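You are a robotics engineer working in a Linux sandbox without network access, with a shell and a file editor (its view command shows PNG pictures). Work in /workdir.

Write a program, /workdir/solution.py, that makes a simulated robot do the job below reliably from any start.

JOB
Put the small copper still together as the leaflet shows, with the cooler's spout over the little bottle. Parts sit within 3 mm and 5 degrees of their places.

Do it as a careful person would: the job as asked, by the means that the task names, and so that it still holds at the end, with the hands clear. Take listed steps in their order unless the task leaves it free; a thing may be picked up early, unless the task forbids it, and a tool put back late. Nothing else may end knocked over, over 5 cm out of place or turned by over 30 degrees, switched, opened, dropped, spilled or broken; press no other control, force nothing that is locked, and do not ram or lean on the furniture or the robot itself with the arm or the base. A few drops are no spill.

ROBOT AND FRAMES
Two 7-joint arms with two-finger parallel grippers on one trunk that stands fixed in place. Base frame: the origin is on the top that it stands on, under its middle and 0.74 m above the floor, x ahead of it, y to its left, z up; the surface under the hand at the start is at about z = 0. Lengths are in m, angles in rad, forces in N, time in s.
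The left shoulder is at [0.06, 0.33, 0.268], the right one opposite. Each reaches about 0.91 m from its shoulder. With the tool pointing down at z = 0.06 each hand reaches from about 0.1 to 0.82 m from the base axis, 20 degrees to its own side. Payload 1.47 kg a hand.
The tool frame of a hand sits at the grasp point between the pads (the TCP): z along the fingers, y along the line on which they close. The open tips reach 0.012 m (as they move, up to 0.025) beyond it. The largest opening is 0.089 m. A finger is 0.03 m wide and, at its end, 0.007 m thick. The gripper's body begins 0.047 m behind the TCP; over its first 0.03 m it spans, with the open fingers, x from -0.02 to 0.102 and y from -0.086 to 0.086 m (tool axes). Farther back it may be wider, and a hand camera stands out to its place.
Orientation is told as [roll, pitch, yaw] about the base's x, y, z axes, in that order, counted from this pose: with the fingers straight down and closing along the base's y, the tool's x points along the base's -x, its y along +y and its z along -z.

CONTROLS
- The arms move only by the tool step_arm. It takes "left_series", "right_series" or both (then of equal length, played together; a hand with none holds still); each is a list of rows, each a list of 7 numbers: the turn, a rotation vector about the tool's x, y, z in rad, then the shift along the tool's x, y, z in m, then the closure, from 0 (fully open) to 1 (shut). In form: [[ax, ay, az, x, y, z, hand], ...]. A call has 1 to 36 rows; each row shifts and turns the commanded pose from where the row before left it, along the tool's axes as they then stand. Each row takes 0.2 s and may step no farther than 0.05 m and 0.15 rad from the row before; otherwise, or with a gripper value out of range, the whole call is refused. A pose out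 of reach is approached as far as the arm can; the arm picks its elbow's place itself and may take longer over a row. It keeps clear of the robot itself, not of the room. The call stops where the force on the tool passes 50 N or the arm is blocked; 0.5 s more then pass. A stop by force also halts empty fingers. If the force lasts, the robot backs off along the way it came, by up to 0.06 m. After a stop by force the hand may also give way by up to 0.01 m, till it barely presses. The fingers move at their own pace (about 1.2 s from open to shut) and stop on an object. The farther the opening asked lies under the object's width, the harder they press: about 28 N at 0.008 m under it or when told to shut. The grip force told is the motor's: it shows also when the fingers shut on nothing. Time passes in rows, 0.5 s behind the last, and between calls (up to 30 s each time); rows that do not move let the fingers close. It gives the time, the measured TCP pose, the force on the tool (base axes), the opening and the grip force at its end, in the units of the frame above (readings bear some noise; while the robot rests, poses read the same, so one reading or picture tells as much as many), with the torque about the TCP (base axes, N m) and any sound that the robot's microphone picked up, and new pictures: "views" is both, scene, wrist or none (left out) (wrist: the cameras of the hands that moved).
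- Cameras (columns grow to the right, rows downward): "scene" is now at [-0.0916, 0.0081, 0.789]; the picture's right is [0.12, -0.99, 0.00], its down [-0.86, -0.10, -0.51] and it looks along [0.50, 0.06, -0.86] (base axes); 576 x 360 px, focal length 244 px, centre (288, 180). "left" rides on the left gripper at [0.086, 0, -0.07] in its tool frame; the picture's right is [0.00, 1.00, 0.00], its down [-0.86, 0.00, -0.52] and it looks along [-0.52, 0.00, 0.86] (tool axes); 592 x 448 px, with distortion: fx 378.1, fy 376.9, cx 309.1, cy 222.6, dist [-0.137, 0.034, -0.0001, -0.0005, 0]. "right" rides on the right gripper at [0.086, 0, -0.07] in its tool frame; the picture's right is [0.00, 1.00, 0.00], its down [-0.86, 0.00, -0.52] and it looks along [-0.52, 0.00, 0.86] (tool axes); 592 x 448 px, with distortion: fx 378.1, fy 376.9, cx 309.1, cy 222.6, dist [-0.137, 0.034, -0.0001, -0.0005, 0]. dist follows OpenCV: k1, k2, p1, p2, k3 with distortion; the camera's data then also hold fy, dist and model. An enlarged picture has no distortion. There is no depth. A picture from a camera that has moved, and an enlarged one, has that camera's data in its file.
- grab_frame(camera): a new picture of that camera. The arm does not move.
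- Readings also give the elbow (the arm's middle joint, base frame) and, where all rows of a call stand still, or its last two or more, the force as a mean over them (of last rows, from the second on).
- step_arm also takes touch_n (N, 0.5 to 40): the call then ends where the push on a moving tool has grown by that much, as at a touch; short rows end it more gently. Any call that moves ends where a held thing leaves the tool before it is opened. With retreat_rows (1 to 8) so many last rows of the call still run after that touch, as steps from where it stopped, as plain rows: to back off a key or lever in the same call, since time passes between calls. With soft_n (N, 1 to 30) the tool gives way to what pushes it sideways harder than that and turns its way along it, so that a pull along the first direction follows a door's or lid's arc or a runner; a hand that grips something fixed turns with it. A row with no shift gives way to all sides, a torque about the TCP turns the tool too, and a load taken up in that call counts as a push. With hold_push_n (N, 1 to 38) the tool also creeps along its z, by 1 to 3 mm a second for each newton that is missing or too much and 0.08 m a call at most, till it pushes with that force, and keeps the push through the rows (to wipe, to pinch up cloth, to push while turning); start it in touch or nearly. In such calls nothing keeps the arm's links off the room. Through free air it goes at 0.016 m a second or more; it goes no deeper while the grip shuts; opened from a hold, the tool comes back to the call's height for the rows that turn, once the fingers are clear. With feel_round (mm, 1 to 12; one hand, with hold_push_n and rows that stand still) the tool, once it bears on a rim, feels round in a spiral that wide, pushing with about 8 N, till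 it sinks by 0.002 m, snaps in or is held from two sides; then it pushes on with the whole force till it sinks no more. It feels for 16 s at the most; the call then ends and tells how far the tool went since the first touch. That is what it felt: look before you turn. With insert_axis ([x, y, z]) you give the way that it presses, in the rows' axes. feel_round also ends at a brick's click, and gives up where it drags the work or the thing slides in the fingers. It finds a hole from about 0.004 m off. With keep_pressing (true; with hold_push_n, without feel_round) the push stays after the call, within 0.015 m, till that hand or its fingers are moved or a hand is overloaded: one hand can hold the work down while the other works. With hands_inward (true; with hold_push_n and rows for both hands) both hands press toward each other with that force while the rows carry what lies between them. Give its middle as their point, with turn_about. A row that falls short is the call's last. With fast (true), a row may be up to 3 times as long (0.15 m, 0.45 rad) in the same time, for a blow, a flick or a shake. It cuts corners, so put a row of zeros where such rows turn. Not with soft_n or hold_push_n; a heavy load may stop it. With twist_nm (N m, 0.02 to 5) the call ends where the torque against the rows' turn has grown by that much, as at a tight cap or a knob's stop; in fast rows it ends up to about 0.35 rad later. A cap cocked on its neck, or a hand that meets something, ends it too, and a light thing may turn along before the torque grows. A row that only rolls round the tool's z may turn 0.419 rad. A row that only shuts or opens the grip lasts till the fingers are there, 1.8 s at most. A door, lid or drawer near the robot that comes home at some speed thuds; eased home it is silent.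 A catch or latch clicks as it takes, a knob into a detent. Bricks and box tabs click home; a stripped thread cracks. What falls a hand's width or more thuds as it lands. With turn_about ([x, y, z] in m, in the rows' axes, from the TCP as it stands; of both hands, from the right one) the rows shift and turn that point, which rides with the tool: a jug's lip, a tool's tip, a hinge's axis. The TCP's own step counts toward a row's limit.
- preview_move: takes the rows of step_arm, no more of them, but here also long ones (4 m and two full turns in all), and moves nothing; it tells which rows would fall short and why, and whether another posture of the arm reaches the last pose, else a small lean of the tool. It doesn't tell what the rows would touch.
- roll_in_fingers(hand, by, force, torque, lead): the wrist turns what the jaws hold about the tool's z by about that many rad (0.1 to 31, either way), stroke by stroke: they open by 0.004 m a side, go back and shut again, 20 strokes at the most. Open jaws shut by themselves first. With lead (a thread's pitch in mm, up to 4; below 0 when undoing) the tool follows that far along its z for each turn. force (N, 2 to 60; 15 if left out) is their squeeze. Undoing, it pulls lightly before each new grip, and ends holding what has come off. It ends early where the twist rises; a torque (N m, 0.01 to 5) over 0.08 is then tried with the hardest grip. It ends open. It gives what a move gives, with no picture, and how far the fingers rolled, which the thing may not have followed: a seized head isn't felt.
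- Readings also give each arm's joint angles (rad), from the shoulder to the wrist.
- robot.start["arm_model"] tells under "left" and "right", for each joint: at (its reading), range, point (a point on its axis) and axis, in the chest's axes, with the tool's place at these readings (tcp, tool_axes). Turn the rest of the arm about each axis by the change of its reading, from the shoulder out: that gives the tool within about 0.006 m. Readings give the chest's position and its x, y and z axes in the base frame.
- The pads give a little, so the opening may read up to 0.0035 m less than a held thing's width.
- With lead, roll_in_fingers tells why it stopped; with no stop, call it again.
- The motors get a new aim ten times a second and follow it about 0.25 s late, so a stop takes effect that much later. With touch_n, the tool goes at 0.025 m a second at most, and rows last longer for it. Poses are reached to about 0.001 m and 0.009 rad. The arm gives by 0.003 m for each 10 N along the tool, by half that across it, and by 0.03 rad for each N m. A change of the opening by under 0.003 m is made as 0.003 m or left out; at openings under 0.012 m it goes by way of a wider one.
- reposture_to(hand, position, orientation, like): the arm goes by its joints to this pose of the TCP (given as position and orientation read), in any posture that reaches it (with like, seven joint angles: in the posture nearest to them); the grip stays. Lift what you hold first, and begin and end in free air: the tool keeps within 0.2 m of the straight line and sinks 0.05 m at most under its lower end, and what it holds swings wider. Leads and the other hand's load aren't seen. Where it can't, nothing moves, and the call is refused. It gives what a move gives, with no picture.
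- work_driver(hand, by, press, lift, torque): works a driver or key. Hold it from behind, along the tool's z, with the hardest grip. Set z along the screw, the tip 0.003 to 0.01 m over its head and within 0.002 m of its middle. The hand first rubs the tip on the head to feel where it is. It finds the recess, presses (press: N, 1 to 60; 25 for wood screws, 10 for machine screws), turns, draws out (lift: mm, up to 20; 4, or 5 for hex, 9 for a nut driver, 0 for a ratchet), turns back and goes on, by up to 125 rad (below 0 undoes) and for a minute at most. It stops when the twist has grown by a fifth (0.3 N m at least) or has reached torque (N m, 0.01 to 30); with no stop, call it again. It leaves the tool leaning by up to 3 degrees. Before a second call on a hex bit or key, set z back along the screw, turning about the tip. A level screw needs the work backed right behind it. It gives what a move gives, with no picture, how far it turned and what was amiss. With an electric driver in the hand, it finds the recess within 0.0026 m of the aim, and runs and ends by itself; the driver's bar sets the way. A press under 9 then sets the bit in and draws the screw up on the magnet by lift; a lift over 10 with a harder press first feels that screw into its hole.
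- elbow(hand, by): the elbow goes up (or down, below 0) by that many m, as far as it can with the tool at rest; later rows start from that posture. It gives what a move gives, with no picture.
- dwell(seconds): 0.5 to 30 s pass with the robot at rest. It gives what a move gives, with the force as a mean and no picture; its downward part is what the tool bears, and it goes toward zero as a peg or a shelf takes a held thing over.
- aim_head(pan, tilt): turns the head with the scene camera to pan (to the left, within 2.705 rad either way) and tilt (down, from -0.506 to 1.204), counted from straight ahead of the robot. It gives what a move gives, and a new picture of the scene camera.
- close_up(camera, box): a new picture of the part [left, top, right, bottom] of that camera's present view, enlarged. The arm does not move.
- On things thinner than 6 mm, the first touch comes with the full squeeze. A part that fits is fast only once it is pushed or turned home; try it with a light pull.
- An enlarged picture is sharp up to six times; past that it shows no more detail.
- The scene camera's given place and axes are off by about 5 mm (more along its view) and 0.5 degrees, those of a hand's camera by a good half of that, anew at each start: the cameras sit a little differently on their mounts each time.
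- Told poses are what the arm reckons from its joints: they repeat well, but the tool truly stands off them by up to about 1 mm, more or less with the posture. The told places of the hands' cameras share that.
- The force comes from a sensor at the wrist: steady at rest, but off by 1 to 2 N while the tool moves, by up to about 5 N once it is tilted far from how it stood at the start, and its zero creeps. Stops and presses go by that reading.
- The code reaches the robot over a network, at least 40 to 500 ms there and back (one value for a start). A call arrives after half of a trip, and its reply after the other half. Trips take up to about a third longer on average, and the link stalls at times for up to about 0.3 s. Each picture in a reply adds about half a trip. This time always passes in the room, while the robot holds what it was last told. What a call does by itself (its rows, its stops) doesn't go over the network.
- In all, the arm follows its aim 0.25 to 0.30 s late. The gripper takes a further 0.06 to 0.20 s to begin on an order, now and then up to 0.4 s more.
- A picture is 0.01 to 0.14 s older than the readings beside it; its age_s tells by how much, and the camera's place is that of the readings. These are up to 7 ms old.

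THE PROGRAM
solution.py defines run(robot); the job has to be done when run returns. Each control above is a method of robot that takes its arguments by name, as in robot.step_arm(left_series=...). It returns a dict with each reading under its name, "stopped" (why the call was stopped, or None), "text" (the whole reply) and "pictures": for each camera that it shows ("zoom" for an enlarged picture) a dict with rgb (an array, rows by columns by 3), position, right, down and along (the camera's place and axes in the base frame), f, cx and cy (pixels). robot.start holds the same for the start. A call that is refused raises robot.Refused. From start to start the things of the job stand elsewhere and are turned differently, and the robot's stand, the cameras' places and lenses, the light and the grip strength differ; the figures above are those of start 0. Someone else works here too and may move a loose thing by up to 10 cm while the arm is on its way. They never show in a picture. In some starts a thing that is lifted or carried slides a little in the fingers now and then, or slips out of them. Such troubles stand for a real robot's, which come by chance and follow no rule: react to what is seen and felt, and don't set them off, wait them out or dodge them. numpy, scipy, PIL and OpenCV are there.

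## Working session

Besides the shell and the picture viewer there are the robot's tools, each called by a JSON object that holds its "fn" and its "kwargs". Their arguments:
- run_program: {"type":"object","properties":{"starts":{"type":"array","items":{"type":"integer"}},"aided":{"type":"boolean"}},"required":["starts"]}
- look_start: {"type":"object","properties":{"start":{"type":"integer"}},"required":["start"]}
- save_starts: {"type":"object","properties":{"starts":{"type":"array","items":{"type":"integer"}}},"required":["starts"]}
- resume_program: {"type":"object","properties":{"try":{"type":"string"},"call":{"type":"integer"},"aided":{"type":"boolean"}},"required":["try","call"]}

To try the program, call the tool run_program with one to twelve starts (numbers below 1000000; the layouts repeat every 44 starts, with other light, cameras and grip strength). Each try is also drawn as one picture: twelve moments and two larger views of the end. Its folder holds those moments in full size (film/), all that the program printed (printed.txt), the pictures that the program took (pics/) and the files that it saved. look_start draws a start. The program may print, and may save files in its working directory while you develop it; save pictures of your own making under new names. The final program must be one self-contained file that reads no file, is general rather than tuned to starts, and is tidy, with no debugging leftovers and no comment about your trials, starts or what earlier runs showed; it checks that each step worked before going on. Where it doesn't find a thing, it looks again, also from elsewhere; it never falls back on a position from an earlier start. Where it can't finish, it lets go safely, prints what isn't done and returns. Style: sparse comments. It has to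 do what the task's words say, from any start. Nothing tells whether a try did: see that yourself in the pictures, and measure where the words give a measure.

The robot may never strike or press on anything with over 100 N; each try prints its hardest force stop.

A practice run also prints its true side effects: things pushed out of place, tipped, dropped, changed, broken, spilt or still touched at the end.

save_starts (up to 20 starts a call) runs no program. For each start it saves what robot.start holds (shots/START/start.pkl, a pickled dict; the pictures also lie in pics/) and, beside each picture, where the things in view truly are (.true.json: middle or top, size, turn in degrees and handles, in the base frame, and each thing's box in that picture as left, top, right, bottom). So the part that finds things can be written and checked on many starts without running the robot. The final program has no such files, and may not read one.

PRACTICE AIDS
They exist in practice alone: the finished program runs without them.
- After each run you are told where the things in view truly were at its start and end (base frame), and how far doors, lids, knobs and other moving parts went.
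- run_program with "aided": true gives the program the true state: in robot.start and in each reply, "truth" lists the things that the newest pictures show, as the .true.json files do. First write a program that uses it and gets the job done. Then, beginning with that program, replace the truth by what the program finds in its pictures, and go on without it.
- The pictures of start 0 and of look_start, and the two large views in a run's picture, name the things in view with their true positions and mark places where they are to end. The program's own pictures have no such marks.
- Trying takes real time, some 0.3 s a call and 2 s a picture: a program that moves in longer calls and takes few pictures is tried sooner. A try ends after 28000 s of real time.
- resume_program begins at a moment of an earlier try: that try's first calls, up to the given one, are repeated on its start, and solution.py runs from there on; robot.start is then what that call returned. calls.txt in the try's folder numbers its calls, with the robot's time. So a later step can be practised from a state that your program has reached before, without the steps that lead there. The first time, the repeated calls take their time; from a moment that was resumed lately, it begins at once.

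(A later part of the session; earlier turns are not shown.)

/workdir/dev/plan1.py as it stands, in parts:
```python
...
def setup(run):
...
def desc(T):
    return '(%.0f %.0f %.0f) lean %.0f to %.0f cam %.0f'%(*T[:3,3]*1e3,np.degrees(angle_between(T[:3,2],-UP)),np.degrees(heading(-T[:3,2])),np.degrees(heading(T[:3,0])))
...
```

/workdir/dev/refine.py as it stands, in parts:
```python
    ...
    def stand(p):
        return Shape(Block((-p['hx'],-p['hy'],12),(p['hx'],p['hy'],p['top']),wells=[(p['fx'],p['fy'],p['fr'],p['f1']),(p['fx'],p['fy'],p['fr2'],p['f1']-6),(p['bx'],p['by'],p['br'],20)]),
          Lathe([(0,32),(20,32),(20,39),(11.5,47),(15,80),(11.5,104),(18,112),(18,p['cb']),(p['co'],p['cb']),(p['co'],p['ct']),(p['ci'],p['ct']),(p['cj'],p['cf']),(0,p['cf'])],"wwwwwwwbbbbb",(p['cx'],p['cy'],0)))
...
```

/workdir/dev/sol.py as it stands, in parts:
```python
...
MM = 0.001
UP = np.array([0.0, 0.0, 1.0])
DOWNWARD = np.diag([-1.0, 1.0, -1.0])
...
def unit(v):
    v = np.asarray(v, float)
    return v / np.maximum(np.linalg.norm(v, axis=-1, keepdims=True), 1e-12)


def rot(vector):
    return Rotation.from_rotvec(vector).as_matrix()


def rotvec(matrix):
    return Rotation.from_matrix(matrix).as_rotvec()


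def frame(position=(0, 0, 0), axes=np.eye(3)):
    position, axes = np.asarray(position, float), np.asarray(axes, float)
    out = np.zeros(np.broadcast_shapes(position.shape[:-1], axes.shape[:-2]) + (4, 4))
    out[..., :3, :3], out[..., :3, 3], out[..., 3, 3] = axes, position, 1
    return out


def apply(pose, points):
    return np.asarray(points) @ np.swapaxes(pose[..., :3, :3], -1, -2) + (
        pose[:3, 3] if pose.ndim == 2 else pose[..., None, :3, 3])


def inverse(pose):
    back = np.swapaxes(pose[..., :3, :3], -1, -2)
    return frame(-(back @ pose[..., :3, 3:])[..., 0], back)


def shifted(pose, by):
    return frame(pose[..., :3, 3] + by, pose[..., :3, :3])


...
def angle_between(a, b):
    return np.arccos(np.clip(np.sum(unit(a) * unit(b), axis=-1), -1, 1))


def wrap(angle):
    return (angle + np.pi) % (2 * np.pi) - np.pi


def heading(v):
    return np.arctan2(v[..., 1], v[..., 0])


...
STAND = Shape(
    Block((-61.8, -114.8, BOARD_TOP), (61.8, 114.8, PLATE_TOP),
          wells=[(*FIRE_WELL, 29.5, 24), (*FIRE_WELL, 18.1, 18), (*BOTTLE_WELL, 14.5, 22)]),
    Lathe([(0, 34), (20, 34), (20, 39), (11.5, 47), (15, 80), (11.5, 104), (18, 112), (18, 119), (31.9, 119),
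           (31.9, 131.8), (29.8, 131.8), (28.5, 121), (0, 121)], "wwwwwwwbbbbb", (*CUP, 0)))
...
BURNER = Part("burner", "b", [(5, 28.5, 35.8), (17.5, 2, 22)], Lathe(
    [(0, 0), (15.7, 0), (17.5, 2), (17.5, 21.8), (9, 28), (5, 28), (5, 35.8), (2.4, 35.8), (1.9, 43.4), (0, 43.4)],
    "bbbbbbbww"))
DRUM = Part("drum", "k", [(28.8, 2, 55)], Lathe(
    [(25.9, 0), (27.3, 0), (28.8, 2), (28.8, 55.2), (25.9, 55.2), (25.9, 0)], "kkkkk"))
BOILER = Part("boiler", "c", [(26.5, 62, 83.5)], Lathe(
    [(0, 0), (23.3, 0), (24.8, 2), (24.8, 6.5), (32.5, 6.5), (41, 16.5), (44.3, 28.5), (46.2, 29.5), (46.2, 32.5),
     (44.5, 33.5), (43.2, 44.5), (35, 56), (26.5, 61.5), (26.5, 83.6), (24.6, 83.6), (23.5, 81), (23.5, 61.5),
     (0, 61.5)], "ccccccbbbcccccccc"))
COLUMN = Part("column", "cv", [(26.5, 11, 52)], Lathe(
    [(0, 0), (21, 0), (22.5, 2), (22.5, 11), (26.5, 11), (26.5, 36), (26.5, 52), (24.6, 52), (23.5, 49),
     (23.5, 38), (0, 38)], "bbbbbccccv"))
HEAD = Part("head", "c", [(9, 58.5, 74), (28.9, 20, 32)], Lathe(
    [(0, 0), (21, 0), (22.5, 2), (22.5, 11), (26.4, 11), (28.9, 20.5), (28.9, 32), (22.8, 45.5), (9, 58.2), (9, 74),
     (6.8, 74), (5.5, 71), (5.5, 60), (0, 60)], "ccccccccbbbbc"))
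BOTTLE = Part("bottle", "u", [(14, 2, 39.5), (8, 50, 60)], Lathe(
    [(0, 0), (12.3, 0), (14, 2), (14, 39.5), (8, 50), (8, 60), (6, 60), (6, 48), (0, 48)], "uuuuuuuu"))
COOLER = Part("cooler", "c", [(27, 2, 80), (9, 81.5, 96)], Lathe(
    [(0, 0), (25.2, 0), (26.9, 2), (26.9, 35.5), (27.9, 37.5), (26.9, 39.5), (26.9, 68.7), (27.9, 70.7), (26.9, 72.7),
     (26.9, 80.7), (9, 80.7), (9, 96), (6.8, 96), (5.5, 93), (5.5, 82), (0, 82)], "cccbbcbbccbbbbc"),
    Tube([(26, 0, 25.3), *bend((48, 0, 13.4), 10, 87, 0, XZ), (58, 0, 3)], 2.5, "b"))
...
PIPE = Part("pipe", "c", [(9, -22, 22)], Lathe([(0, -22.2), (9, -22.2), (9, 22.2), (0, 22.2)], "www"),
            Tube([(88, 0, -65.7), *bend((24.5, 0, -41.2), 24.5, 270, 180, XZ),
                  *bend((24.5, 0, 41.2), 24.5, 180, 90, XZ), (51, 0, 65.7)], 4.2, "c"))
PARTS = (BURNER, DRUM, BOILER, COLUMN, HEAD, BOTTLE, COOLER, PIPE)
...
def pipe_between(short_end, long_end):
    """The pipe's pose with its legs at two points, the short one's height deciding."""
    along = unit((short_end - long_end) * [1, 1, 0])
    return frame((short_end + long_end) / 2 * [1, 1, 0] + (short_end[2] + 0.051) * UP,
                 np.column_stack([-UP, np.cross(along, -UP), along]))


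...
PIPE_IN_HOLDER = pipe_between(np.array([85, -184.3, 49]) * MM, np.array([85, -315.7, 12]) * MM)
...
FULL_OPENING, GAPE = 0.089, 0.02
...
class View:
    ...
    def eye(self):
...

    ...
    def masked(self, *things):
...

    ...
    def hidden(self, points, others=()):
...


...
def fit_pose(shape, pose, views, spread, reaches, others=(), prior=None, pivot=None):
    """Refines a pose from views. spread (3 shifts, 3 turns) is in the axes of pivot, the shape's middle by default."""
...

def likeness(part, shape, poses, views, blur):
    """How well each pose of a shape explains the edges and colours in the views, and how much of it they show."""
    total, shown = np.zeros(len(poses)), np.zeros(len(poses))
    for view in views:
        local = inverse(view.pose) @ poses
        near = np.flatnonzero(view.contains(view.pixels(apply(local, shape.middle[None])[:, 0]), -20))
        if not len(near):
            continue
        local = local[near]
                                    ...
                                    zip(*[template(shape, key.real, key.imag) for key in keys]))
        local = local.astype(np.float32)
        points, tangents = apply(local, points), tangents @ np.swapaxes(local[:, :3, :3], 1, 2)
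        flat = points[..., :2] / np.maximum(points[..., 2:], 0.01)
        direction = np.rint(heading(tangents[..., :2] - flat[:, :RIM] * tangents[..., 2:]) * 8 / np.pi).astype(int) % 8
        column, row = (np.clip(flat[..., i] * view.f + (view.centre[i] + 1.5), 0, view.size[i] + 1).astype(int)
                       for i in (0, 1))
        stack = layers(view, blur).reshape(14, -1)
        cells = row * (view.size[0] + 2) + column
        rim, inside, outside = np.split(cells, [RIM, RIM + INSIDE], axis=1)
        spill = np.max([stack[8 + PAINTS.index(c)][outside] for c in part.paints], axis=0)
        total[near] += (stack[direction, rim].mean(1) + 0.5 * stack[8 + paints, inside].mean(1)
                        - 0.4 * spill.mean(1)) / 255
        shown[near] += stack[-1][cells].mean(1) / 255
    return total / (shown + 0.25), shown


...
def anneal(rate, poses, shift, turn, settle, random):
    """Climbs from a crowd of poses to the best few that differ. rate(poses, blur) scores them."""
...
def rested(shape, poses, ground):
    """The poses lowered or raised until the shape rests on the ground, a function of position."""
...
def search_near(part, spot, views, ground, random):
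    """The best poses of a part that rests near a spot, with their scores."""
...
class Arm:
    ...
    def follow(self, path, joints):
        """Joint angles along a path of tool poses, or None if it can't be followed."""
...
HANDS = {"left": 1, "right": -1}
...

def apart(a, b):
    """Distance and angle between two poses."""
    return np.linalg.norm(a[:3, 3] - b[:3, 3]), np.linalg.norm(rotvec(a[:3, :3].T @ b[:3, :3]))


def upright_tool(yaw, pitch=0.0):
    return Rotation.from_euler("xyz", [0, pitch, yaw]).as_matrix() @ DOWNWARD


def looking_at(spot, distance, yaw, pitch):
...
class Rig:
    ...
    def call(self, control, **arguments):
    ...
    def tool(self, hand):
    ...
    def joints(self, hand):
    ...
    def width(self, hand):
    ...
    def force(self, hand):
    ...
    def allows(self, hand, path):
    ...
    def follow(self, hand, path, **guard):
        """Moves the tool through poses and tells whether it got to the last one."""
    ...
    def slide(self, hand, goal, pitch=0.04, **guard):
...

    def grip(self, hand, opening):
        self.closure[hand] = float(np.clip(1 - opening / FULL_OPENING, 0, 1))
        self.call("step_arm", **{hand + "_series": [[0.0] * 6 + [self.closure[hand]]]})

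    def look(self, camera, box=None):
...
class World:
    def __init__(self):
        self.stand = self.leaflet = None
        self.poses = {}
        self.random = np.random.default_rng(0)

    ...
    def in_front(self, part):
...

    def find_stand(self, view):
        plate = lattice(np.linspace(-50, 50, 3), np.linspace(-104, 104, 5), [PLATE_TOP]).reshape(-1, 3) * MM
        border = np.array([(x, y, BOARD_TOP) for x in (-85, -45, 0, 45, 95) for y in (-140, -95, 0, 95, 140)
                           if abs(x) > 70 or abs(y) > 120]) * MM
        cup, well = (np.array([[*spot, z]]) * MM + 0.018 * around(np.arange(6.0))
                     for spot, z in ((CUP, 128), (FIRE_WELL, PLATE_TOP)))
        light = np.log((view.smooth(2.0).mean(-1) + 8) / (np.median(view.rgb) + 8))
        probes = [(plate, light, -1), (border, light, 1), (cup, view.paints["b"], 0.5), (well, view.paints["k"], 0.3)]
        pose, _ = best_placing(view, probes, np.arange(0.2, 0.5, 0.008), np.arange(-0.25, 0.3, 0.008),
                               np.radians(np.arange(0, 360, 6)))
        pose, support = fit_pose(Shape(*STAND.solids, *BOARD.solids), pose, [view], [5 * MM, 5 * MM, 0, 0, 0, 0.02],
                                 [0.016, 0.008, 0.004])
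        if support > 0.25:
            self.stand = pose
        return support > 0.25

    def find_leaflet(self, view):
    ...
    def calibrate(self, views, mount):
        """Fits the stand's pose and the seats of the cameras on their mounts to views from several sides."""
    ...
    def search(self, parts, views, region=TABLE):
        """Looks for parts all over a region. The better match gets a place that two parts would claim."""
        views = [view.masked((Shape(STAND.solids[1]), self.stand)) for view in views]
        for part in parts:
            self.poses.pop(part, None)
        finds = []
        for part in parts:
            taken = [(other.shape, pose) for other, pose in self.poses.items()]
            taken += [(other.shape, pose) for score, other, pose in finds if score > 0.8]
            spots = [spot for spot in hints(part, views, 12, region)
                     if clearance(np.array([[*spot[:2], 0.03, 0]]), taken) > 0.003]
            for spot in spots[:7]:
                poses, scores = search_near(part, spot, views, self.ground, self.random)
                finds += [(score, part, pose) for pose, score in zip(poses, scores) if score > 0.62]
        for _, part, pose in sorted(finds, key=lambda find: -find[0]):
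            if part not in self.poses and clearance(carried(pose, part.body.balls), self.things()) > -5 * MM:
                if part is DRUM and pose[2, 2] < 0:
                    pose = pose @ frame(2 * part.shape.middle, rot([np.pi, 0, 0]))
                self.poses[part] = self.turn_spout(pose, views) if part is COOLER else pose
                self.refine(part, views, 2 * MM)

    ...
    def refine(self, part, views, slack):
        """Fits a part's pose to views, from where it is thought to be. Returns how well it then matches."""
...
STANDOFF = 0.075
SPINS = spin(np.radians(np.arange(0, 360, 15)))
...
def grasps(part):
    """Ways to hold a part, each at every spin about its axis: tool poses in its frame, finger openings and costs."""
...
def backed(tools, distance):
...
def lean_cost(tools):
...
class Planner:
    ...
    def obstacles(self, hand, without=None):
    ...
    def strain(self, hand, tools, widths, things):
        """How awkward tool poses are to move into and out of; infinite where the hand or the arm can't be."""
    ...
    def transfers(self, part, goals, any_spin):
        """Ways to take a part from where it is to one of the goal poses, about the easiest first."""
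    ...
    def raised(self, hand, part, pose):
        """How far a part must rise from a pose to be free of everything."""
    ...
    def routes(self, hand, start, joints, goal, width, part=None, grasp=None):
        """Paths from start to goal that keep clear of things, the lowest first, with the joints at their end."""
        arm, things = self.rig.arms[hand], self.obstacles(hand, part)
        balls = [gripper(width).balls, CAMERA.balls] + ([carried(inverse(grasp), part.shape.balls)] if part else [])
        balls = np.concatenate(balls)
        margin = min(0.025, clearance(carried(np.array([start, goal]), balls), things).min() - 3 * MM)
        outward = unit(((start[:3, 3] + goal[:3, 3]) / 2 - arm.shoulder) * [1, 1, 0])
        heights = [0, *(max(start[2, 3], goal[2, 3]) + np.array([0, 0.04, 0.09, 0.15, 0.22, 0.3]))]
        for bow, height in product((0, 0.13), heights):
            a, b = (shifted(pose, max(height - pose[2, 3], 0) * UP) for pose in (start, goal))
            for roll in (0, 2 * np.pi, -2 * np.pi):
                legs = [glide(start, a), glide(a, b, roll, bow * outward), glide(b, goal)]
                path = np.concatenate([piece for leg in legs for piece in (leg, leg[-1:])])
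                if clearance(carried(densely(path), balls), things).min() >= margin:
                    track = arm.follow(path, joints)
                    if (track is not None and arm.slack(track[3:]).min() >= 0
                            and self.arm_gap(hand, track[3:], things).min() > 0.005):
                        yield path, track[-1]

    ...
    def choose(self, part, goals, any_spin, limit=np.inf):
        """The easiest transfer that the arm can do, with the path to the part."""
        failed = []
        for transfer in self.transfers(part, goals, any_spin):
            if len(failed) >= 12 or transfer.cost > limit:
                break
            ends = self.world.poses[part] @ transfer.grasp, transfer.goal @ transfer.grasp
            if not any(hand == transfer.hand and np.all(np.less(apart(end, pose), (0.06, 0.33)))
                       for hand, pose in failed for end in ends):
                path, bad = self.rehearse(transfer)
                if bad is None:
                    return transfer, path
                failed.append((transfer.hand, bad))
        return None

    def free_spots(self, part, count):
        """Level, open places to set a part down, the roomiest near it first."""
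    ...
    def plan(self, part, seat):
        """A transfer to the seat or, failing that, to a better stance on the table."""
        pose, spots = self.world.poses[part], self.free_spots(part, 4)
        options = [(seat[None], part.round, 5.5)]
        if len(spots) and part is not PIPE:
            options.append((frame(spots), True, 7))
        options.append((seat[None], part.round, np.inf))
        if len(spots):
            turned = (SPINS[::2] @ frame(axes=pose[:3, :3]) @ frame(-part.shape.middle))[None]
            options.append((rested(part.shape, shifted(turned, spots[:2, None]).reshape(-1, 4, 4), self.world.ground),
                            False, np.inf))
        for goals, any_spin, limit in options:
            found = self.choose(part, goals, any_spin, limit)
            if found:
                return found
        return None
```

View /workdir/start0/pics/000_scene.png

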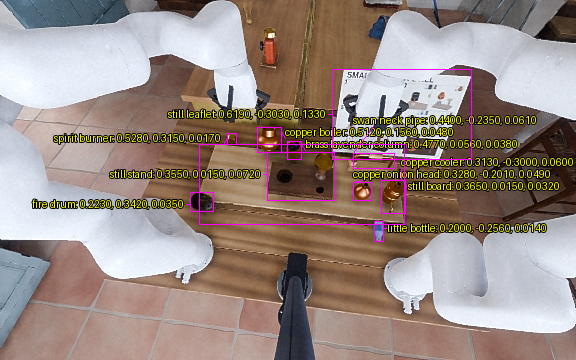

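```bash
cd /workdir && cat solution.py | tail -60; sed -n 1,60p dev/calib.py; cat dev/mont.py; ls runs
```

```text
        rs=rows(p,R,p1,R1,s.g[h],v)+[[0,0,0,0,0,0,s.g[h]]]*settle
        while rs:
            r=s.upd(s.r.step_arm(**{h+'_series':rs[:36]},views=views if len(rs)<=36 else 'none',**kw)); rs=rs[36:]
            if r['stopped']: break
        s.cmd[h]=(p1,R1)
        q,Q=s.pose(h)
        err=np.linalg.norm(q-p1); ae=Rot.from_matrix(Q.T@R1).magnitude()
        if r['stopped'] or err>0.004 or ae>0.03: s.cmd[h]=(q,Q)
        print(h,p1.round(4),'got',q,'err %.4f %.3f'%(err,ae),'F',r[h+'_wrist_force'],r[h+'_torque'],'w',r[h+'_grip_width'],r['stopped'] or '')
        return r
    def grip(s,h,c):
        s.g[h]=c
        r=s.upd(s.r.step_arm(**{h+'_series':[[0,0,0,0,0,0,c]]}))
        print(h,'grip',c,r[h+'_grip_width'],r[h+'_finger_force'],r[h+'_wrist_force'],r['stopped'] or '')
        return r
    def look(s,h,t,d,yaw,pitch,rad=None,tag=''):
        R=ori(yaw,pitch); t=np.array(t,float)
        c=t-d*(R@CAMR[:,2]); s.mv(h,c-R@CAMP,R)
        if rad: return s.zoom(h,t,rad,tag)
    def zoom(s,h,t,rad,tag=''):
        p,R=s.pose(h); x=(R@CAMR).T@(np.array(t)-p-R@CAMP)
        u=309+378*x[0]/x[2]; v=222.6+377*x[1]/x[2]; k=378*rad/x[2]
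        box=[max(0,u-k*1.32),max(0,v-k),min(592,u+k*1.32),min(448,v+k)]
        r=s.upd(s.r.close_up(camera=h,box=[int(b) for b in box]))
        s.log.append(dict(tag=tag,hand=h,pose=s.pose(h),pic=r['pictures']['zoom'],truth=dict(s.T),width=s.s[h+'_grip_width']))
        pickle.dump(s.log,open('log.pkl','wb'))
        return r
import time,io,contextlib
def run(robot):
    with contextlib.redirect_stdout(open('log.txt','w')): work(robot)
def work(robot):
    b=B(robot); out=[]
    def shot(cam,box,tag):
        r=b.upd(robot.close_up(camera=cam,box=[int(x) for x in box]))
        out.append(dict(cam=cam,tag=tag,pic=r['pictures']['zoom'],s={k:v for k,v in b.s.items() if k not in('pictures','truth','text')},truth=dict(b.T)))
    def turn(h,p,yaw,pitch=0):
        b.mv(h,p,ori(yaw,pitch),settle=0)
    turn('left',[0.28,0.55,0.40],1.5); turn('right',[0.28,-0.55,0.40],-1.5)
    r=b.upd(robot.aim_head(pan=0.0,tilt=1.05))
    f=r['pictures']['scene']['f']/244
    shot('scene',[288-160*f,180-100*f,288+160*f,180+100*f],'tile')
    shot('scene',[288-110*f,180-65*f,288+90*f,180+60*f],'tile')
    S=np.array(b.T['still stand']['centre']); S[2]=0.05
    for h,sg in (('left',1),('right',-1)):
        def look(t,d,yaw,pitch,tag,zoom=None,wide=True):
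            R=ori(yaw,pitch); c=np.array(t)-d*(R@CAMR[:,2]); b.mv(h,c-R@CAMP,R,settle=1)
            if wide: shot(h,[0,0,592,448],tag)
            if zoom:
                k=378*zoom/d; shot(h,[309-k*1.32,222-k,309+k*1.32,222+k],tag+'z')
        look([0.3,0.3*sg+0.05,0],0.52,1.57*sg,0.25,'survey')
        look(S,0.42,3.0*sg,0.25,'cal',0.13)
        look(S,0.42,1.57*sg,0.25,'cal',0.13)
        look(S,0.42,0.0,0.25,'cal',0.13)
        for n in (['spirit burner','fire drum','copper boiler','brass lavender column'] if sg>0 else ['copper onion head','little bottle','copper cooler','swan neck pipe']):
            c=np.array(b.T[n]['centre']); az=np.arctan2(c[1]-0.33*sg,c[0]-0.06); rad=max(b.T[n]['size'])*0.75
            if np.hypot(c[1]-0.33*sg,c[0]-0.06)<0.2: continue
            look(c,0.27,az+1.2*sg,0.0,'part:'+n+':',rad,False)
            look(c,0.27,az+2.6*sg,0.1,'part:'+n+':',rad,False)
        turn(h,[0.28,0.55*sg,0.40],1.5*sg)
    pickle.dump(out,open('data.pkl','wb'))
import sys,pickle,time,copy; sys.path.insert(0,'dev')
from sol import *
import sol
from mont import mont
def tcp(s,h): return frame(s[h+'_position'],Rotation.from_euler('xyz',s[h+'_orientation']).as_matrix()@DOWNWARD)
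def load(path,mount):
    D=pickle.load(open(path,'rb')); V=[]
    for d in D:
        v=View(d['cam'],d['pic'],mount,[(gripper(d['s'][h+'_grip_width']),tcp(d['s'],h)) for h in('left','right')]); v.tag=d['tag']; V.append(v)
    return V,D[-1]['truth']
def draw(v,items,others=(),scale=1):
    im=v.rgb[:,:,::-1].astype(np.uint8).copy()
    if scale!=1: im=cv2.resize(im,None,fx=scale,fy=scale,interpolation=cv2.INTER_CUBIC)
    for sh,pose in items:
        p,_=visible_edges(v,sh,pose,[o for o in list(items)+list(others) if o[0] is not sh],300)
        for u in (v.project(apply(pose,p))+0.5)*scale-0.5: cv2.circle(im,tuple(int(x) for x in u*16),int(12*min(scale,1.5)),(0,255,0),-1,cv2.LINE_AA,4)
    return im
def calib(V,S0,shapes):
    cams=['left','right','scene']
    def sights(x):
        m={c:nudge(x[4+6*i:]) for i,c in enumerate(cams)}
        P=S0@frame(x[:3],rot(UP*x[3])); out=[]
        for v in V:
            w=copy.copy(v); w.mount=m
            for sh in shapes: out.append((w,sh,P,[(o,P) for o in (sol.STAND,sol.HOLDER) if o is not sh]))
        return out
    sp=np.array([2*MM,2*MM,.3*MM,.005]+([2*MM]*3+[.004]*3)*2+[4*MM]*3+[.007]*3)
    pr=np.array([.05,.05,.3*MM,.1]+([3*MM]*3+[.006]*3)*2+[6*MM]*3+[.01]*3)
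    x,s=align(sights,sp,[.012,.006,.003,.0015,.001],pr)
    for i,c in enumerate(cams): V[0].mount[c]=nudge(x[4+6*i:])
    return S0@frame(x[:3],rot(UP*x[3])),x,s
if __name__=='__main__':
    np.set_printoptions(precision=2,suppress=True,linewidth=150)
    for st in (0,19,34):
        mount={c:np.eye(4) for c in('left','right','scene')}
        V,T=load(f'runs/009_start{st}/data.pkl',mount)
        S0=frame(np.array(T['still stand']['centre'])*[1,1,0])
        t=time.time(); P,x,s=calib(V,S0,[STAND,BOARD]); print(st,time.time()-t,s,x[:4]*1e3,'\n',x[4:].reshape(3,6)*1e3)
    mont([draw(V[i],[(STAND,P),(BOARD,P),(HOLDER,P)]) for i in (1,5,7,10,13,16)],3,'/tmp/a.png',592)
import cv2,numpy as np,pickle,sys
def mont(ims,cols,out,w=None,labels=None):
    o=[]
    w=w or ims[0].shape[1]; h=int(w*ims[0].shape[0]/ims[0].shape[1])
    for i,im in enumerate(ims):
        s=min(w/im.shape[1],h/im.shape[0]); im=cv2.resize(im,None,fx=s,fy=s,interpolation=cv2.INTER_AREA)[:h,:w]
        c=np.zeros((h,w,3),np.uint8); c[:im.shape[0],:im.shape[1]]=im
        cv2.putText(c,str(labels[i] if labels else i),(3,16),0,0.5,(0,255,0),1); o.append(c)
    while len(o)%cols: o.append(np.zeros_like(o[0]))
    cv2.imwrite(out,np.vstack([np.hstack(o[i:i+cols]) for i in range(0,len(o),cols)]))
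002_start1
004_start0
005_start0
006_start35
007_start35
008_start35
009_start0
009_start19
009_start34
010_start1
010_start14
010_start21
010_start25
010_start38
010_start8
```

```bash
cd /workdir && python3 - <<'E'
import re
def sub(f,a,b):
    s=open(f).read(); assert s.count(a)==1,(f,a,s.count(a)); open(f,'w').write(s.replace(a,b))
f='src/d_search.py'
sub(f,'def likeness(part, shape, poses, views, blur):','def likeness(part, shape, poses, views, blur, others=()):')
sub(f,'''        cells = row * (view.size[0] + 2) + column
''','''        cells = row * (view.size[0] + 2) + column
        if others:
            cells[view.hidden(apply(view.pose, points.reshape(-1, 3)), others).reshape(cells.shape)] = 0
''')
s=open(f).read()
s+='''

def search_about(part, pose, views, random):
    """The best poses of a part near one that it had, on whatever it may rest, with their scores."""
    centred = frame(-part.shape.middle)
    noise = random.normal(size=(2, 1500, 3)) * random.uniform(0, 1, (1500, 1))
    crowd = frame(apply(pose, part.shape.middle) + 0.012 * noise[0], rot(0.3 * noise[1]) @ pose[:3, :3])
    poses, scores = anneal(lambda poses, blur: likeness(part, part.shape, poses @ centred, views, blur)[0],
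                           crowd, 3 * MM, 0.1, lambda poses: poses, random)
    return poses @ centred, scores
'''
open(f,'w').write(s)

f='src/g_world.py'
sub(f,'''        self.poses = {}
''','''        self.poses, self.last_seen = {}, {}
''')
sub(f,'''        for part in parts:
            self.poses.pop(part, None)
        finds = []
''','''        finds = []
''')
sub(f,'''            for spot in spots[:7]:
                poses, scores = search_near(part, spot, views, self.ground, self.random)
                finds += [(score, part, pose) for pose, score in zip(poses, scores) if score > 0.62]
''','''            results = [search_near(part, spot, views, self.ground, self.random) for spot in spots[:7]]
            if part in self.last_seen:
                results.append(search_about(part, self.last_seen[part], views, self.random))
            finds += [(score, part, pose) for result in results for pose, score in zip(*result) if score > 0.62]
''')
sub(f,'''    def find_stand(self''','''    def is_seated(self, part):
        if part not in self.poses:
            return False
        pose, seat = self.poses[part], self.seat(part)
        gap = np.linalg.norm(apply(pose, part.shape.middle) - apply(seat, part.shape.middle))
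        angle = angle_between(pose[:3, 2], UP) if part.round else apart(pose, seat)[1]
        return gap < 3 * MM and angle < np.radians(4.5)

    def lose(self, part):
        self.last_seen[part] = self.poses.pop(part)

    def match(self, part, view):
        """How well a distant view bears out a part's pose, taken as perfect if it hardly shows the place."""
        (score,), (shown,) = likeness(part, part.shape, self.poses[part][None], [view], 2, self.in_front(part))
        return score * (shown + 0.25) / shown if shown > 0.4 else 1.0

    def find_stand(self''')
s=open(f).read()
s+='''
    def gauge(self, part, tool, grasp, view):
        """The grasp as a view shows it, and how well that matches. The pads keep the part's axis between them."""
        pose = tool @ inverse(grasp)
        axis = pose[:3, 2]
        across = unit(np.cross(axis, np.cross(tool[:3, 1], axis)))
        pivot = frame(pose[:3, 3] + grasp[2, 3] * axis, np.column_stack([np.cross(across, axis), across, axis]))
        fits = []
        for slack in (2 * MM, 6 * MM):
            spread = np.array([slack, 1 * MM, slack, 0.02, 25 * slack, 0 if part.round else 25 * slack])
            fits.append(fit_pose(part.shape, pose, [view], spread, [3 * slack, 1.5 * slack, 2 * MM, 1 * MM], (),
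                                 spread, pivot))
        pose, support = fits[int(fits[1][1] > fits[0][1] + 0.03)]
        return inverse(pose) @ tool, support

    def sight_seat(self, part, view):
        """A part's seat, from where a view shows the thing that bears it."""
        if part is PIPE:
            head, cooler = (apply(self.poses[below], below.body.bounds[1] * UP) for below in (HEAD, COOLER))
            return pipe_between(head * [1, 1, 0] + (self.seat(PIPE)[2, 3] - 0.051) * UP, cooler)
        below = {BOILER: DRUM, COLUMN: BOILER, HEAD: COLUMN}.get(part)
        shape, pose, nominal = (below.shape, self.poses[below], self.seat(below)) if below else (STAND, *[self.stand] * 2)
        spread = np.array([1.5, 1.5, 0.7, 0, 0, 0]) * MM
        fitted, support = fit_pose(shape, pose, [view], spread, [4 * MM, 2 * MM, 1 * MM],
                                   [thing for thing in self.in_front(part) if thing[0] is not shape], spread)
        top = shape.bounds[1] * UP
        offset = apply(fitted if support > 0.3 else pose, top) - apply(nominal, top)
        return shifted(self.seat(part), offset * [1, 1, 0])
'''
open(f,'w').write(s)

f='src/f_rig.py'
s=open(f).read()
ap=s[s.index('def apart'):s.index('def upright_tool')]
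open(f,'w').write(s.replace(ap,''))
sub('src/a_geometry.py','def wrap(angle)',ap+'def wrap(angle)')
sub(f,'''    def grip(self, hand, opening):
        self.closure[hand] = float(np.clip(1 - opening / FULL_OPENING, 0, 1))
''','''    def grip(self, hand, opening):
        self.closure[hand] = float(np.clip(1 - opening / FULL_OPENING, 0, 1))
''')

f='src/h_plan.py'
sub(f,"heights = [0, *(max(","heights = [0 if part else 0.2, *(max(")
sub(f,'''        pose, spots = self.world.poses[part], self.free_spots(part, 4)
        options = [(seat[None], part.round, 5.5)]
        if len(spots) and part is not PIPE:
            options.append((frame(spots), True, 7))
        options.append((seat[None], part.round, np.inf))
        if len(spots):
            turned = (SPINS[::2] @ frame(axes=pose[:3, :3]) @ frame(-part.shape.middle))[None]
            options.append((rested(part.shape, shifted(turned, spots[:2, None]).reshape(-1, 4, 4), self.world.ground),
                            False, np.inf))
        for goals, any_spin, limit in options:
            found = self.choose(part, goals, any_spin, limit)
            if found:
                return found
        return None
''','''        spots = self.free_spots(part, 4)
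        standing = frame(spots[:0] if part is PIPE else spots)
        return (self.choose(part, seat[None], part.round, 5.5) or self.choose(part, standing, True, 7)
                or self.choose(part, seat[None], part.round)
                or self.choose(part, self.better_lies(part, seat, spots[:2]), False))

    def better_lies(self, part, seat, spots):
        """Poses on the spots, lying as the part does now, from which it is easiest to take it further."""
        pose, rated = self.world.poses[part], []
        for spot, turn in product(spots, SPINS[::3]):
            lying = shifted(turn @ frame(axes=pose[:3, :3]) @ frame(-part.shape.middle), spot)
            self.world.poses[part], = lying, = rested(part.shape, lying[None], self.world.ground)
            goals = seat[None] if part is PIPE else frame(spot[None])
            onward = next(self.transfers(part, goals, part is not PIPE), None)
            if onward:
                rated.append((onward.cost, lying))
        self.world.poses[part] = pose
        return np.array([lying for cost, lying in rated if cost < min(cost for cost, _ in rated) + 1])
''')
sub(f,'''        failed = []
        for transfer in self.transfers(part, goals, any_spin):''','''        failed = []
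        for transfer in self.transfers(part, goals, any_spin) if len(goals) else ():''')
E
cat > src/i_job.py <<'E'


# ---------------------------------------------------------------- the job

PARKING = {hand: frame((0.28, 0.55 * side, 0.4), upright_tool(1.5 * side)) for hand, side in HANDS.items()}
SEARCH_ORDER = (BOTTLE, DRUM, BOILER, COLUMN, COOLER, HEAD, BURNER, PIPE)

# Rounds of looks for the left hand, mirrored for the right one: x and y looked at, distance and yaw.
TOURS = ([(0.3, 0.3, 0.52, 1.57), (0.33, 0, 0.46, 3.0), (0.33, 0, 0.46, 1.57), (0.33, 0, 0.46, 0)],
         [(0.46, 0.3, 0.42, 2.8), (0.25, 0.35, 0.42, 0.3), (0.2, 0.08, 0.42, 1.0)],
         [(0.5, 0.08, 0.4, 1.3), (0.3, 0.42, 0.4, 3.6), (0.16, 0.15, 0.4, 0)])


class Job:
    def __init__(self, robot):
        self.rig, self.world = Rig(robot), World()
        self.planner = Planner(self.rig, self.world)

    def travel(self, hand, goal, part=None, grasp=None):
        rig = self.rig
        for path, _ in islice(self.planner.routes(hand, rig.aim[hand], rig.joints(hand), goal, rig.width(hand),
                                                  part, grasp), 4):
            if rig.allows(hand, path):
                return rig.follow(hand, path)
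        return False

    def park(self, hand):
        rig, goal = self.rig, PARKING[hand]
        if apart(rig.aim[hand], goal)[0] > 0.01 and not self.travel(hand, goal):
            rig.slide(hand, shifted(rig.aim[hand], max(0.42 - rig.aim[hand][2, 3], 0.02) * UP), touch_n=8)
            rig.reposture(hand, goal)

    def overview(self):
        for hand in HANDS:
            self.park(hand)
        picture = self.rig.robot.start["pictures"]["scene"]
        centre, reach = np.array([picture["cx"], picture["cy"]]), picture["f"] * np.array([0.66, 0.41])
        return self.rig.look("scene", [*centre - reach, *centre + reach])

    def tour(self, looks):
        views = []
        for hand, side in HANDS.items():
            for x, y, distance, yaw in looks:
                spot = np.array([x, side * y + self.world.stand[1, 3] * (1 - y / 0.45), 0.01])
                if self.travel(hand, looking_at(spot, distance, side * yaw, 0.25)):
                    views.append(self.rig.look(hand))
            self.park(hand)
        return views

    def get_bearings(self):
        """Finds the stand, the leaflet and the parts, and calibrates the cameras on the way."""
        world = self.world
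        for pan, tilt in ((0, 1.05), (0.15, 0.95), (-0.15, 1.15)):
            self.rig.call("aim_head", pan=pan, tilt=tilt)
            scene = self.overview()
            if world.find_stand(scene):
                world.find_leaflet(scene)
                views = [scene, *self.tour(TOURS[0])]
                if world.calibrate(views, self.rig.mount):
                    world.find_leaflet(scene)
                    world.poses[PIPE] = world.stand @ PIPE_IN_HOLDER
                    world.search(SEARCH_ORDER[:-1], views)
                    return True
        return False

    def take_stock(self):
        """Checks that the parts are where they were, and looks for those that are not."""
        world, views = self.world, [self.overview()]
        for part in [part for part in world.poses if world.match(part, views[0]) < 0.5]:
            world.lose(part)
        for looks in TOURS:
            missing = [part for part in SEARCH_ORDER if part not in world.poses]
            if missing:
                views += self.tour(looks)
                world.search(missing, views)

    def holds(self, transfer):
        return abs(self.rig.width(transfer.hand) - transfer.width) < 4 * MM

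    def let_go(self, hand, width):
        self.rig.grip(hand, width + GAPE)
        self.rig.slide(hand, backed(self.rig.aim[hand], STANDOFF), touch_n=12)

    def confirm(self, part, hand):
        """Looks at a part from close by to correct its pose. If it isn't there, it counts as lost."""
        view, before = self.rig.look(hand), self.world.poses[part]
        for slack in (2 * MM, 5 * MM):
            self.world.poses[part] = before
            if self.world.refine(part, [view], slack) > 0.35:
                return True
        self.world.poses[part] = before
        self.world.lose(part)
        return False

    def take(self, transfer, path):
        rig, part, hand = self.rig, transfer.part, transfer.hand
        planned = self.world.poses[part]
        rig.grip(hand, transfer.width + GAPE)
        if not (rig.follow(hand, path) and self.confirm(part, hand)):
            return False
        gap, angle = apart(planned @ transfer.grasp, self.world.poses[part] @ transfer.grasp)
        if gap > 8 * MM or angle > 0.2:
            return False
        pick = self.world.poses[part] @ transfer.grasp
        rig.slide(hand, backed(pick, STANDOFF - 0.01))
        if rig.slide(hand, pick, touch_n=5):
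            rig.grip(hand, 0)
            if self.holds(transfer):
                return True
        self.let_go(hand, transfer.width)
        return False

    def lower(self, hand, place):
        """Lowers the held part till it bears on something, and tells whether that is at its place."""
        rig = self.rig
        if rig.slide(hand, shifted(place, 0.016 * UP), touch_n=5):
            rig.slide(hand, shifted(place, -0.008 * UP), pitch=1.5 * MM, touch_n=4)
        return rig.tool(hand)[2, 3] - place[2, 3] < 3 * MM

    def put(self, transfer):
        rig, world, part, hand, goal, grasp = self.rig, self.world, transfer.part, transfer.hand, transfer.goal, transfer.grasp
        on_seat = apart(goal, world.seat(part))[0] < 1 * MM
        rig.slide(hand, shifted(rig.aim[hand], self.planner.raised(hand, part, world.poses[part])))
        world.lose(part)
        rise = self.planner.raised(hand, part, goal)
        self.travel(hand, shifted(goal @ grasp, rise), part, grasp)
        for _ in range(3):
            if not self.holds(transfer):
                return
            view = rig.look(hand)
            grasp, support = world.gauge(part, rig.tool(hand), grasp, view)
            if on_seat:
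                seat = world.sight_seat(part, view.masked((part.shape, rig.tool(hand) @ inverse(grasp))))
                goal = frame(seat[:3, 3], (goal if part.round else seat)[:3, :3])
            rig.slide(hand, shifted(goal @ grasp, rise))
            if self.lower(hand, goal @ grasp) or not on_seat:
                break
            rig.slide(hand, shifted(goal @ grasp, rise))
        world.poses[part] = rig.tool(hand) @ inverse(grasp)
        self.let_go(hand, transfer.width)
        self.confirm(part, hand)

    def undone(self):
        return [part for part in PARTS if not self.world.is_seated(part)]

    def assemble(self):
        if not self.get_bearings():
            return
        tries = dict.fromkeys(PARTS, 0)
        while True:
            self.take_stock()
            if not self.undone():
                return
            part = self.undone()[0]
            tries[part] += 1
            if tries[part] > 8:
                return
            plan = part in self.world.poses and self.planner.plan(part, self.world.seat(part))
            if plan and self.take(*plan):
                self.put(plan[0])


def run(robot):
    job = Job(robot)
    job.assemble()
    if job.undone():
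        print("Not in place:", ", ".join(part.name for part in job.undone()))
    else:
        print("The still is assembled.")
E
python3 - <<'E'
f='/workdir/src/f_rig.py'
s=open(f).read()
s=s.replace('''    def grip(self''','''    def reposture(self, hand, goal):
        self.call("reposture_to", hand=hand, position=goal[:3, 3].tolist(), like=self.arms[hand].rest.tolist(),
                  orientation=Rotation.from_matrix(goal[:3, :3] @ DOWNWARD).as_euler("xyz").tolist())
        self.aim[hand] = self.tool(hand)

    def grip(self''')
open(f,'w').write(s)
E
cat > dev/trace.py <<'E'


# ================= dev instrumentation
import time as _time, pickle as _pickle, traceback as _tb
np.set_printoptions(precision=1, suppress=True, linewidth=200)
_NAMES={'spirit burner':BURNER,'fire drum':DRUM,'copper boiler':BOILER,'brass lavender column':COLUMN,'copper onion head':HEAD,'little bottle':BOTTLE,'copper cooler':COOLER,'swan neck pipe':PIPE}
class _S: log=None; t0=_time.time(); job=None; truth={}; views=[]; depth=0; calls=0
def _log(*a):
    print('%4.0f %3d'%(_time.time()-_S.t0,_S.calls),*a,file=_S.log,flush=True)
def _p(T): return '(%.1f %.1f %.1f) tilt %.1f to %.0f'%(*T[:3,3]*1e3,np.degrees(angle_between(T[:3,2],UP)),np.degrees(heading(T[:3,2])))
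def _t(T): return '(%.0f %.0f %.0f) lean %.0f to %.0f cam %.0f'%(*T[:3,3]*1e3,np.degrees(angle_between(T[:3,2],-UP)),np.degrees(heading(-T[:3,2])),np.degrees(heading(T[:3,0])))
def _d(a,b): return '%s mm %s deg'%((b[:3,3]-a[:3,3])*1e3,np.degrees(rotvec(b[:3,:3]@a[:3,:3].T)))
def _tr(part,pose):
    for n,p in _NAMES.items():
        if p is part and n in _S.truth:
            t=_S.truth[n]; return ' |err %s tilt %s yaw %s'%((apply(pose,part.shape.middle)-t['centre'])*1e3,t.get('tilt'),t.get('yaw'))
    return ''
def _wrap(cls,name):
    def deco(f):
        orig=getattr(cls,name); setattr(cls,name,lambda *a,**k:f(orig,*a,**k))
    return deco
@_wrap(Rig,'call')
def _(o,s,control,**k):
    r=o(s,control,**k); _S.calls+=1
    if r.get('truth'): _S.truth.update({t['name']:t for t in r['truth']} if isinstance(r['truth'],list) else r['truth'])
    if r.get('stopped'): _log('      STOP',control,r['stopped'])
    for line in r['text'].split('\n'):
        if any(w in line.lower() for w in ('sound','thud','heard','fell short','falls short')): _log('      NOTE',line[:200])
    return r
@_wrap(Rig,'allows')
def _(o,s,h,path):
    r=o(s,h,path)
    if not r: _log('    preview refused',h,_t(path[-1]))
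    return r
@_wrap(Rig,'follow')
def _(o,s,h,path,**k):
    r=o(s,h,path,**k)
    _log('    go',h[0],len(path),k or '',_t(path[-1]),'off',_d(path[-1],s.tool(h)),'F',s.force(h),'w%.1f'%(s.width(h)*1e3),'' if r else 'SHORT')
    return r
@_wrap(Rig,'grip')
def _(o,s,h,w):
    o(s,h,w); _log('    grip',h[0],'%.0f ->%.1f'%(w*1e3,s.width(h)*1e3),'F',s.force(h))
@_wrap(Rig,'reposture')
def _(o,s,h,g):
    _log('    REPOSTURE',h); o(s,h,g)
@_wrap(Rig,'look')
def _(o,s,*a):
    v=o(s,*a); v.picture['n']=len(_S.views); w=_S.job.world
    _S.views.append(dict(cam=v.camera,pic=dict(v.picture,rgb=cv2.imencode('.png',v.picture['rgb'])[1]),s={k:x for k,x in s.state.items() if k not in('pictures','truth','text')},truth=dict(_S.truth),
                         poses={p.name:x for p,x in w.poses.items()},stand=w.stand,mount=dict(s.mount),fits=[],call=_S.calls))
    return v
@_wrap(World,'calibrate')
def _(o,s,views,mount):
    r=o(s,views,mount); _log('calibrate',r,len(views),_p(s.stand),*['%s %s'%(c,_d(np.eye(4),m)) for c,m in mount.items()]); return r
@_wrap(World,'search')
def _(o,s,parts,views,*a):
    _log('search',[p.name for p in parts],'views',[v.picture['n'] for v in views]); _S.depth+=1; o(s,parts,views,*a); _S.depth-=1
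    for p in parts: _log('  found',p.name,*((_p(s.poses[p]),'score %.2f'%likeness(p,p.shape,s.poses[p][None],views,1)[0][0],_tr(p,s.poses[p])) if p in s.poses else ['NOT']))
@_wrap(World,'match')
def _(o,s,part,view):
    r=o(s,part,view); _S.matches.append('%s %.2f'%(part.name[:4],r)); return r
@_wrap(World,'refine')
def _(o,s,part,views,slack):
    b=s.poses[part]; r=o(s,part,views,slack)
    if not _S.depth:
        n=views[-1].picture['n']; _S.views[n]['fits'].append(('refine',part.name,b,s.poses[part],r))
        _log('  refine #%d'%n,part.name,'sup %.2f'%r,_p(s.poses[part]),'moved',_d(b,s.poses[part]),_tr(part,s.poses[part]))
    return r
@_wrap(World,'gauge')
def _(o,s,part,tool,grasp,view):
    g,r=o(s,part,tool,grasp,view); n=view.picture['n']; a,b=tool@inverse(grasp),tool@inverse(g); _S.views[n]['fits'].append(('gauge',part.name,a,b,r))
    _log('  gauge #%d'%n,part.name,'sup %.2f'%r,'in tool',_d(inverse(grasp),inverse(g)),_tr(part,b)); return g,r
@_wrap(World,'sight_seat')
def _(o,s,part,view):
    r=o(s,part,view); _log('  seat',_d(s.seat(part),r)); return r
@_wrap(Planner,'plan')
def _(o,s,part,seat):
    t=_time.time(); r=o(s,part,seat); tr=r and r[0]
    _log('PLAN',part.name,'%.0fs'%(_time.time()-t),tr and '%s w%.0f c%.1f pick %s place %s%s'%(tr.hand[0],tr.width*1e3,tr.cost,_t(s.world.poses[part]@tr.grasp),_t(tr.goal@tr.grasp),'' if apart(tr.goal,seat)[0]<1e-3 else ' STAGING')); return r
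@_wrap(Job,'take_stock')
def _(o,s):
    _S.matches=[]; o(s); _log('stock',*_S.matches,'| undone',len(s.undone()))
@_wrap(Job,'lower')
def _(o,s,h,place,*a):
    r=o(s,h,place,*a); _log('  lower',r,_d(place,s.rig.tool(h)),'F',s.rig.force(h)); return r
@_wrap(Job,'put')
def _(o,s,tr):
    o(s,tr); p=tr.part
    _log('PUT',p.name,'seated' if s.world.is_seated(p) else 'NOT SEATED',_d(s.world.seat(p),s.world.poses[p]) if p in s.world.poses else 'lost')
@_wrap(Job,'__init__')
def _(o,s,robot):
    o(s,robot); _S.job=s
_run=run
def run(robot):
    _S.log=open('log.txt','w'); _S.t0=_time.time(); _S.views=[]; _S.calls=0; _S.truth={}
    try: _run(robot)
    except BaseException: _log(_tb.format_exc()); print('CRASH',_tb.format_exc()[-400:])
    finally: _pickle.dump(_S.views,open('views.pkl','wb')); _log('end t',_S.job.rig.state['t'])
E
cat > dev/build.sh <<'E'
#!/bin/bash
# build.sh: dev/sol.py only; build.sh trace: also solution.py with instrumentation; build.sh final: plain solution.py
cd /workdir; cat src/*.py > dev/sol.py
[ "$1" = trace ] && cat dev/sol.py dev/trace.py > solution.py
[ "$1" = final ] && cp dev/sol.py solution.py
true
E
cp solution.py dev/collect.py; mv dev/trace.py dev/tracing.py; sed -i 's#dev/trace.py#dev/tracing.py#' dev/build.sh; bash dev/build.sh trace; python3 -c "import solution"; grep -n "truth" dev/collect.py | head -5
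cat > dev/plan2.py <<'E'
from plan1 import *
for run in [RUNS[int(a)] for a in sys.argv[1:]] or RUNS:
    rig,w=setup(run); pl=Planner(rig,w); print('\n',run)
    for p in PARTS:
      for k in range(4):
        t0=time.time(); r=pl.plan(p,w.seat(p)); tr=r and r[0]
        if not tr or k or apart(tr.goal,w.seat(p))[0]>1e-3: print('  %-6s tilt %3.0f %.1fs'%(p.name,np.degrees(angle_between(w.poses[p][:3,2],w.seat(p)[:3,2])),time.time()-t0),tr and '%s w%.0f c%.1f pick %s place %s'%(tr.hand[0],tr.width*1e3,tr.cost,desc(w.poses[p]@tr.grasp),desc(tr.goal@tr.grasp)))
        if not tr: break
        w.poses[p]=tr.goal
        if w.is_seated(p): break
      w.poses[p]=w.seat(p)
E
(python3 dev/plan2.py 0 3 4 8 > /tmp/p1.txt 2>&1 &) ; python3 dev/plan2.py 5 6 7 2>&1 | tail -40; sleep 15; cat /tmp/p1.txt
```

```text
21:        for t in r.get('truth') or []: s.T[t['name']]=t
53:        s.log.append(dict(tag=tag,hand=h,pose=s.pose(h),pic=r['pictures']['zoom'],truth=dict(s.T),width=s.s[h+'_grip_width']))
63:        out.append(dict(cam=cam,tag=tag,pic=r['pictures']['zoom'],s={k:v for k,v in b.s.items() if k not in('pictures','truth','text')},truth=dict(b.T)))

 runs/010_start38
  bottle tilt  93 10.7s None
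  cooler tilt  91 9.9s r w54 c5.6 pick (123 -125 36) lean 46 to -178 cam 7 place (252 -312 60) lean 45 to -45 cam -45
  cooler tilt   0 1.7s l w54 c1.9 pick (244 -302 71) lean 15 to 105 cam -75 place (328 -52 181) lean 15 to 75 cam -105

 runs/009_start0
  burner tilt  91 5.5s l w35 c2.2 pick (514 313 33) lean 14 to -173 cam 8 place (457 312 45) lean 14 to -83 cam 98
  burner tilt  91 0.9s l w10 c5.7 pick (451 352 45) lean 16 to 98 cam 98 place (368 427 49) lean 75 to 135 cam -45
  burner tilt   0 0.5s l w10 c2.1 pick (380 415 52) lean 0 to -180 cam -0 place (359 74 70) lean 0 to -180 cam 0
  bottle tilt  93 10.7s None

 runs/009_start19
  burner tilt  30 23.5s r w35 c4.3 pick (175 242 36) lean 16 to -24 cam -5 place (484 171 36) lean 16 to -114 cam -95
  burner tilt  30 0.9s l w10 c2.6 pick (485 189 56) lean 15 to 86 cam -83 place (312 123 72) lean 15 to -45 cam -45
  head   tilt  91 24.0s l w58 c3.1 pick (130 1 35) lean 9 to 101 cam 5 place (323 291 49) lean 9 to 11 cam -85
  head   tilt  91 2.0s l w18 c3.8 pick (317 356 46) lean 61 to 90 cam -69 place (304 122 269) lean 30 to -150 cam -150
```

```bash
cd /workdir && cat > dev/plan3.py <<'E'
from plan1 import *
rig,w=setup(RUNS[6]); pl=Planner(rig,w)
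for p in PARTS[:5]: w.poses[p]=w.seat(p)
p=BOTTLE; held,widths,costs=grasps(p); spots=pl.free_spots(p,10); print(spots*1e3); print(w.poses[p][:3,2],w.poses[p][:3,3])
lying=rested(p.shape,shifted(frame(axes=rot([0,np.pi/2,0]))@frame(-p.shape.middle),[.35,.3,0])[None],w.ground)[0]
for i in range(len(held)):
    g=held[i,0]; sl=np.degrees(np.arctan2(-g[0,2],-g[2,2]))
    if not 25<abs(sl)<85: continue
    out=[]
    for hand in HANDS:
        th=pl.obstacles(hand,p)
        def n(P):
            T=(P@held[i]).reshape(-1,4,4); T=T[np.isfinite(lean_cost(T))]
            c=pl.strain(hand,T,np.full(len(T),widths[i,0]),th) if len(T) else np.array([np.inf]); return '%d:%.1f'%(np.isfinite(c).sum(),c.min())
        out+=[hand[0],n(w.poses[p]),n(lying),n(w.seat(p)),n(frame(spots)[:,None])]
    print('%4.0f w%.0f'%(sl,widths[i,0]*1e3),(g[:3,3]*1e3).round(),'c%.1f'%costs[i,0],*out)
E
python3 dev/plan3.py | awk 'NR<12 || ($0 !~ /l 0:inf 0:inf.*r 0:inf 0:inf/)'
```

```text
[[ 200. -185.    0.]
 [ 275. -200.   12.]
 [ 200. -260.    0.]
 [ 200. -110.    0.]
 [ 200. -350.    0.]
 [ 200.  -35.    0.]
 [ 350. -200.   12.]
 [ 275.  265.   12.]
 [ 200.  205.    0.]
 [ 350.  265.   12.]]
[-1.    0.01 -0.05] [ 0.23 -0.26  0.02]
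  75 w28 [16.  0. 30.] c0.8 l 0:inf 1:1.2 0:inf 3:2.0 r 0:inf 0:inf 0:inf 8:0.6
  75 w16 [16.  0. 70.] c1.8 l 0:inf 1:1.0 0:inf 14:1.3 r 0:inf 0:inf 0:inf 19:0.1
```

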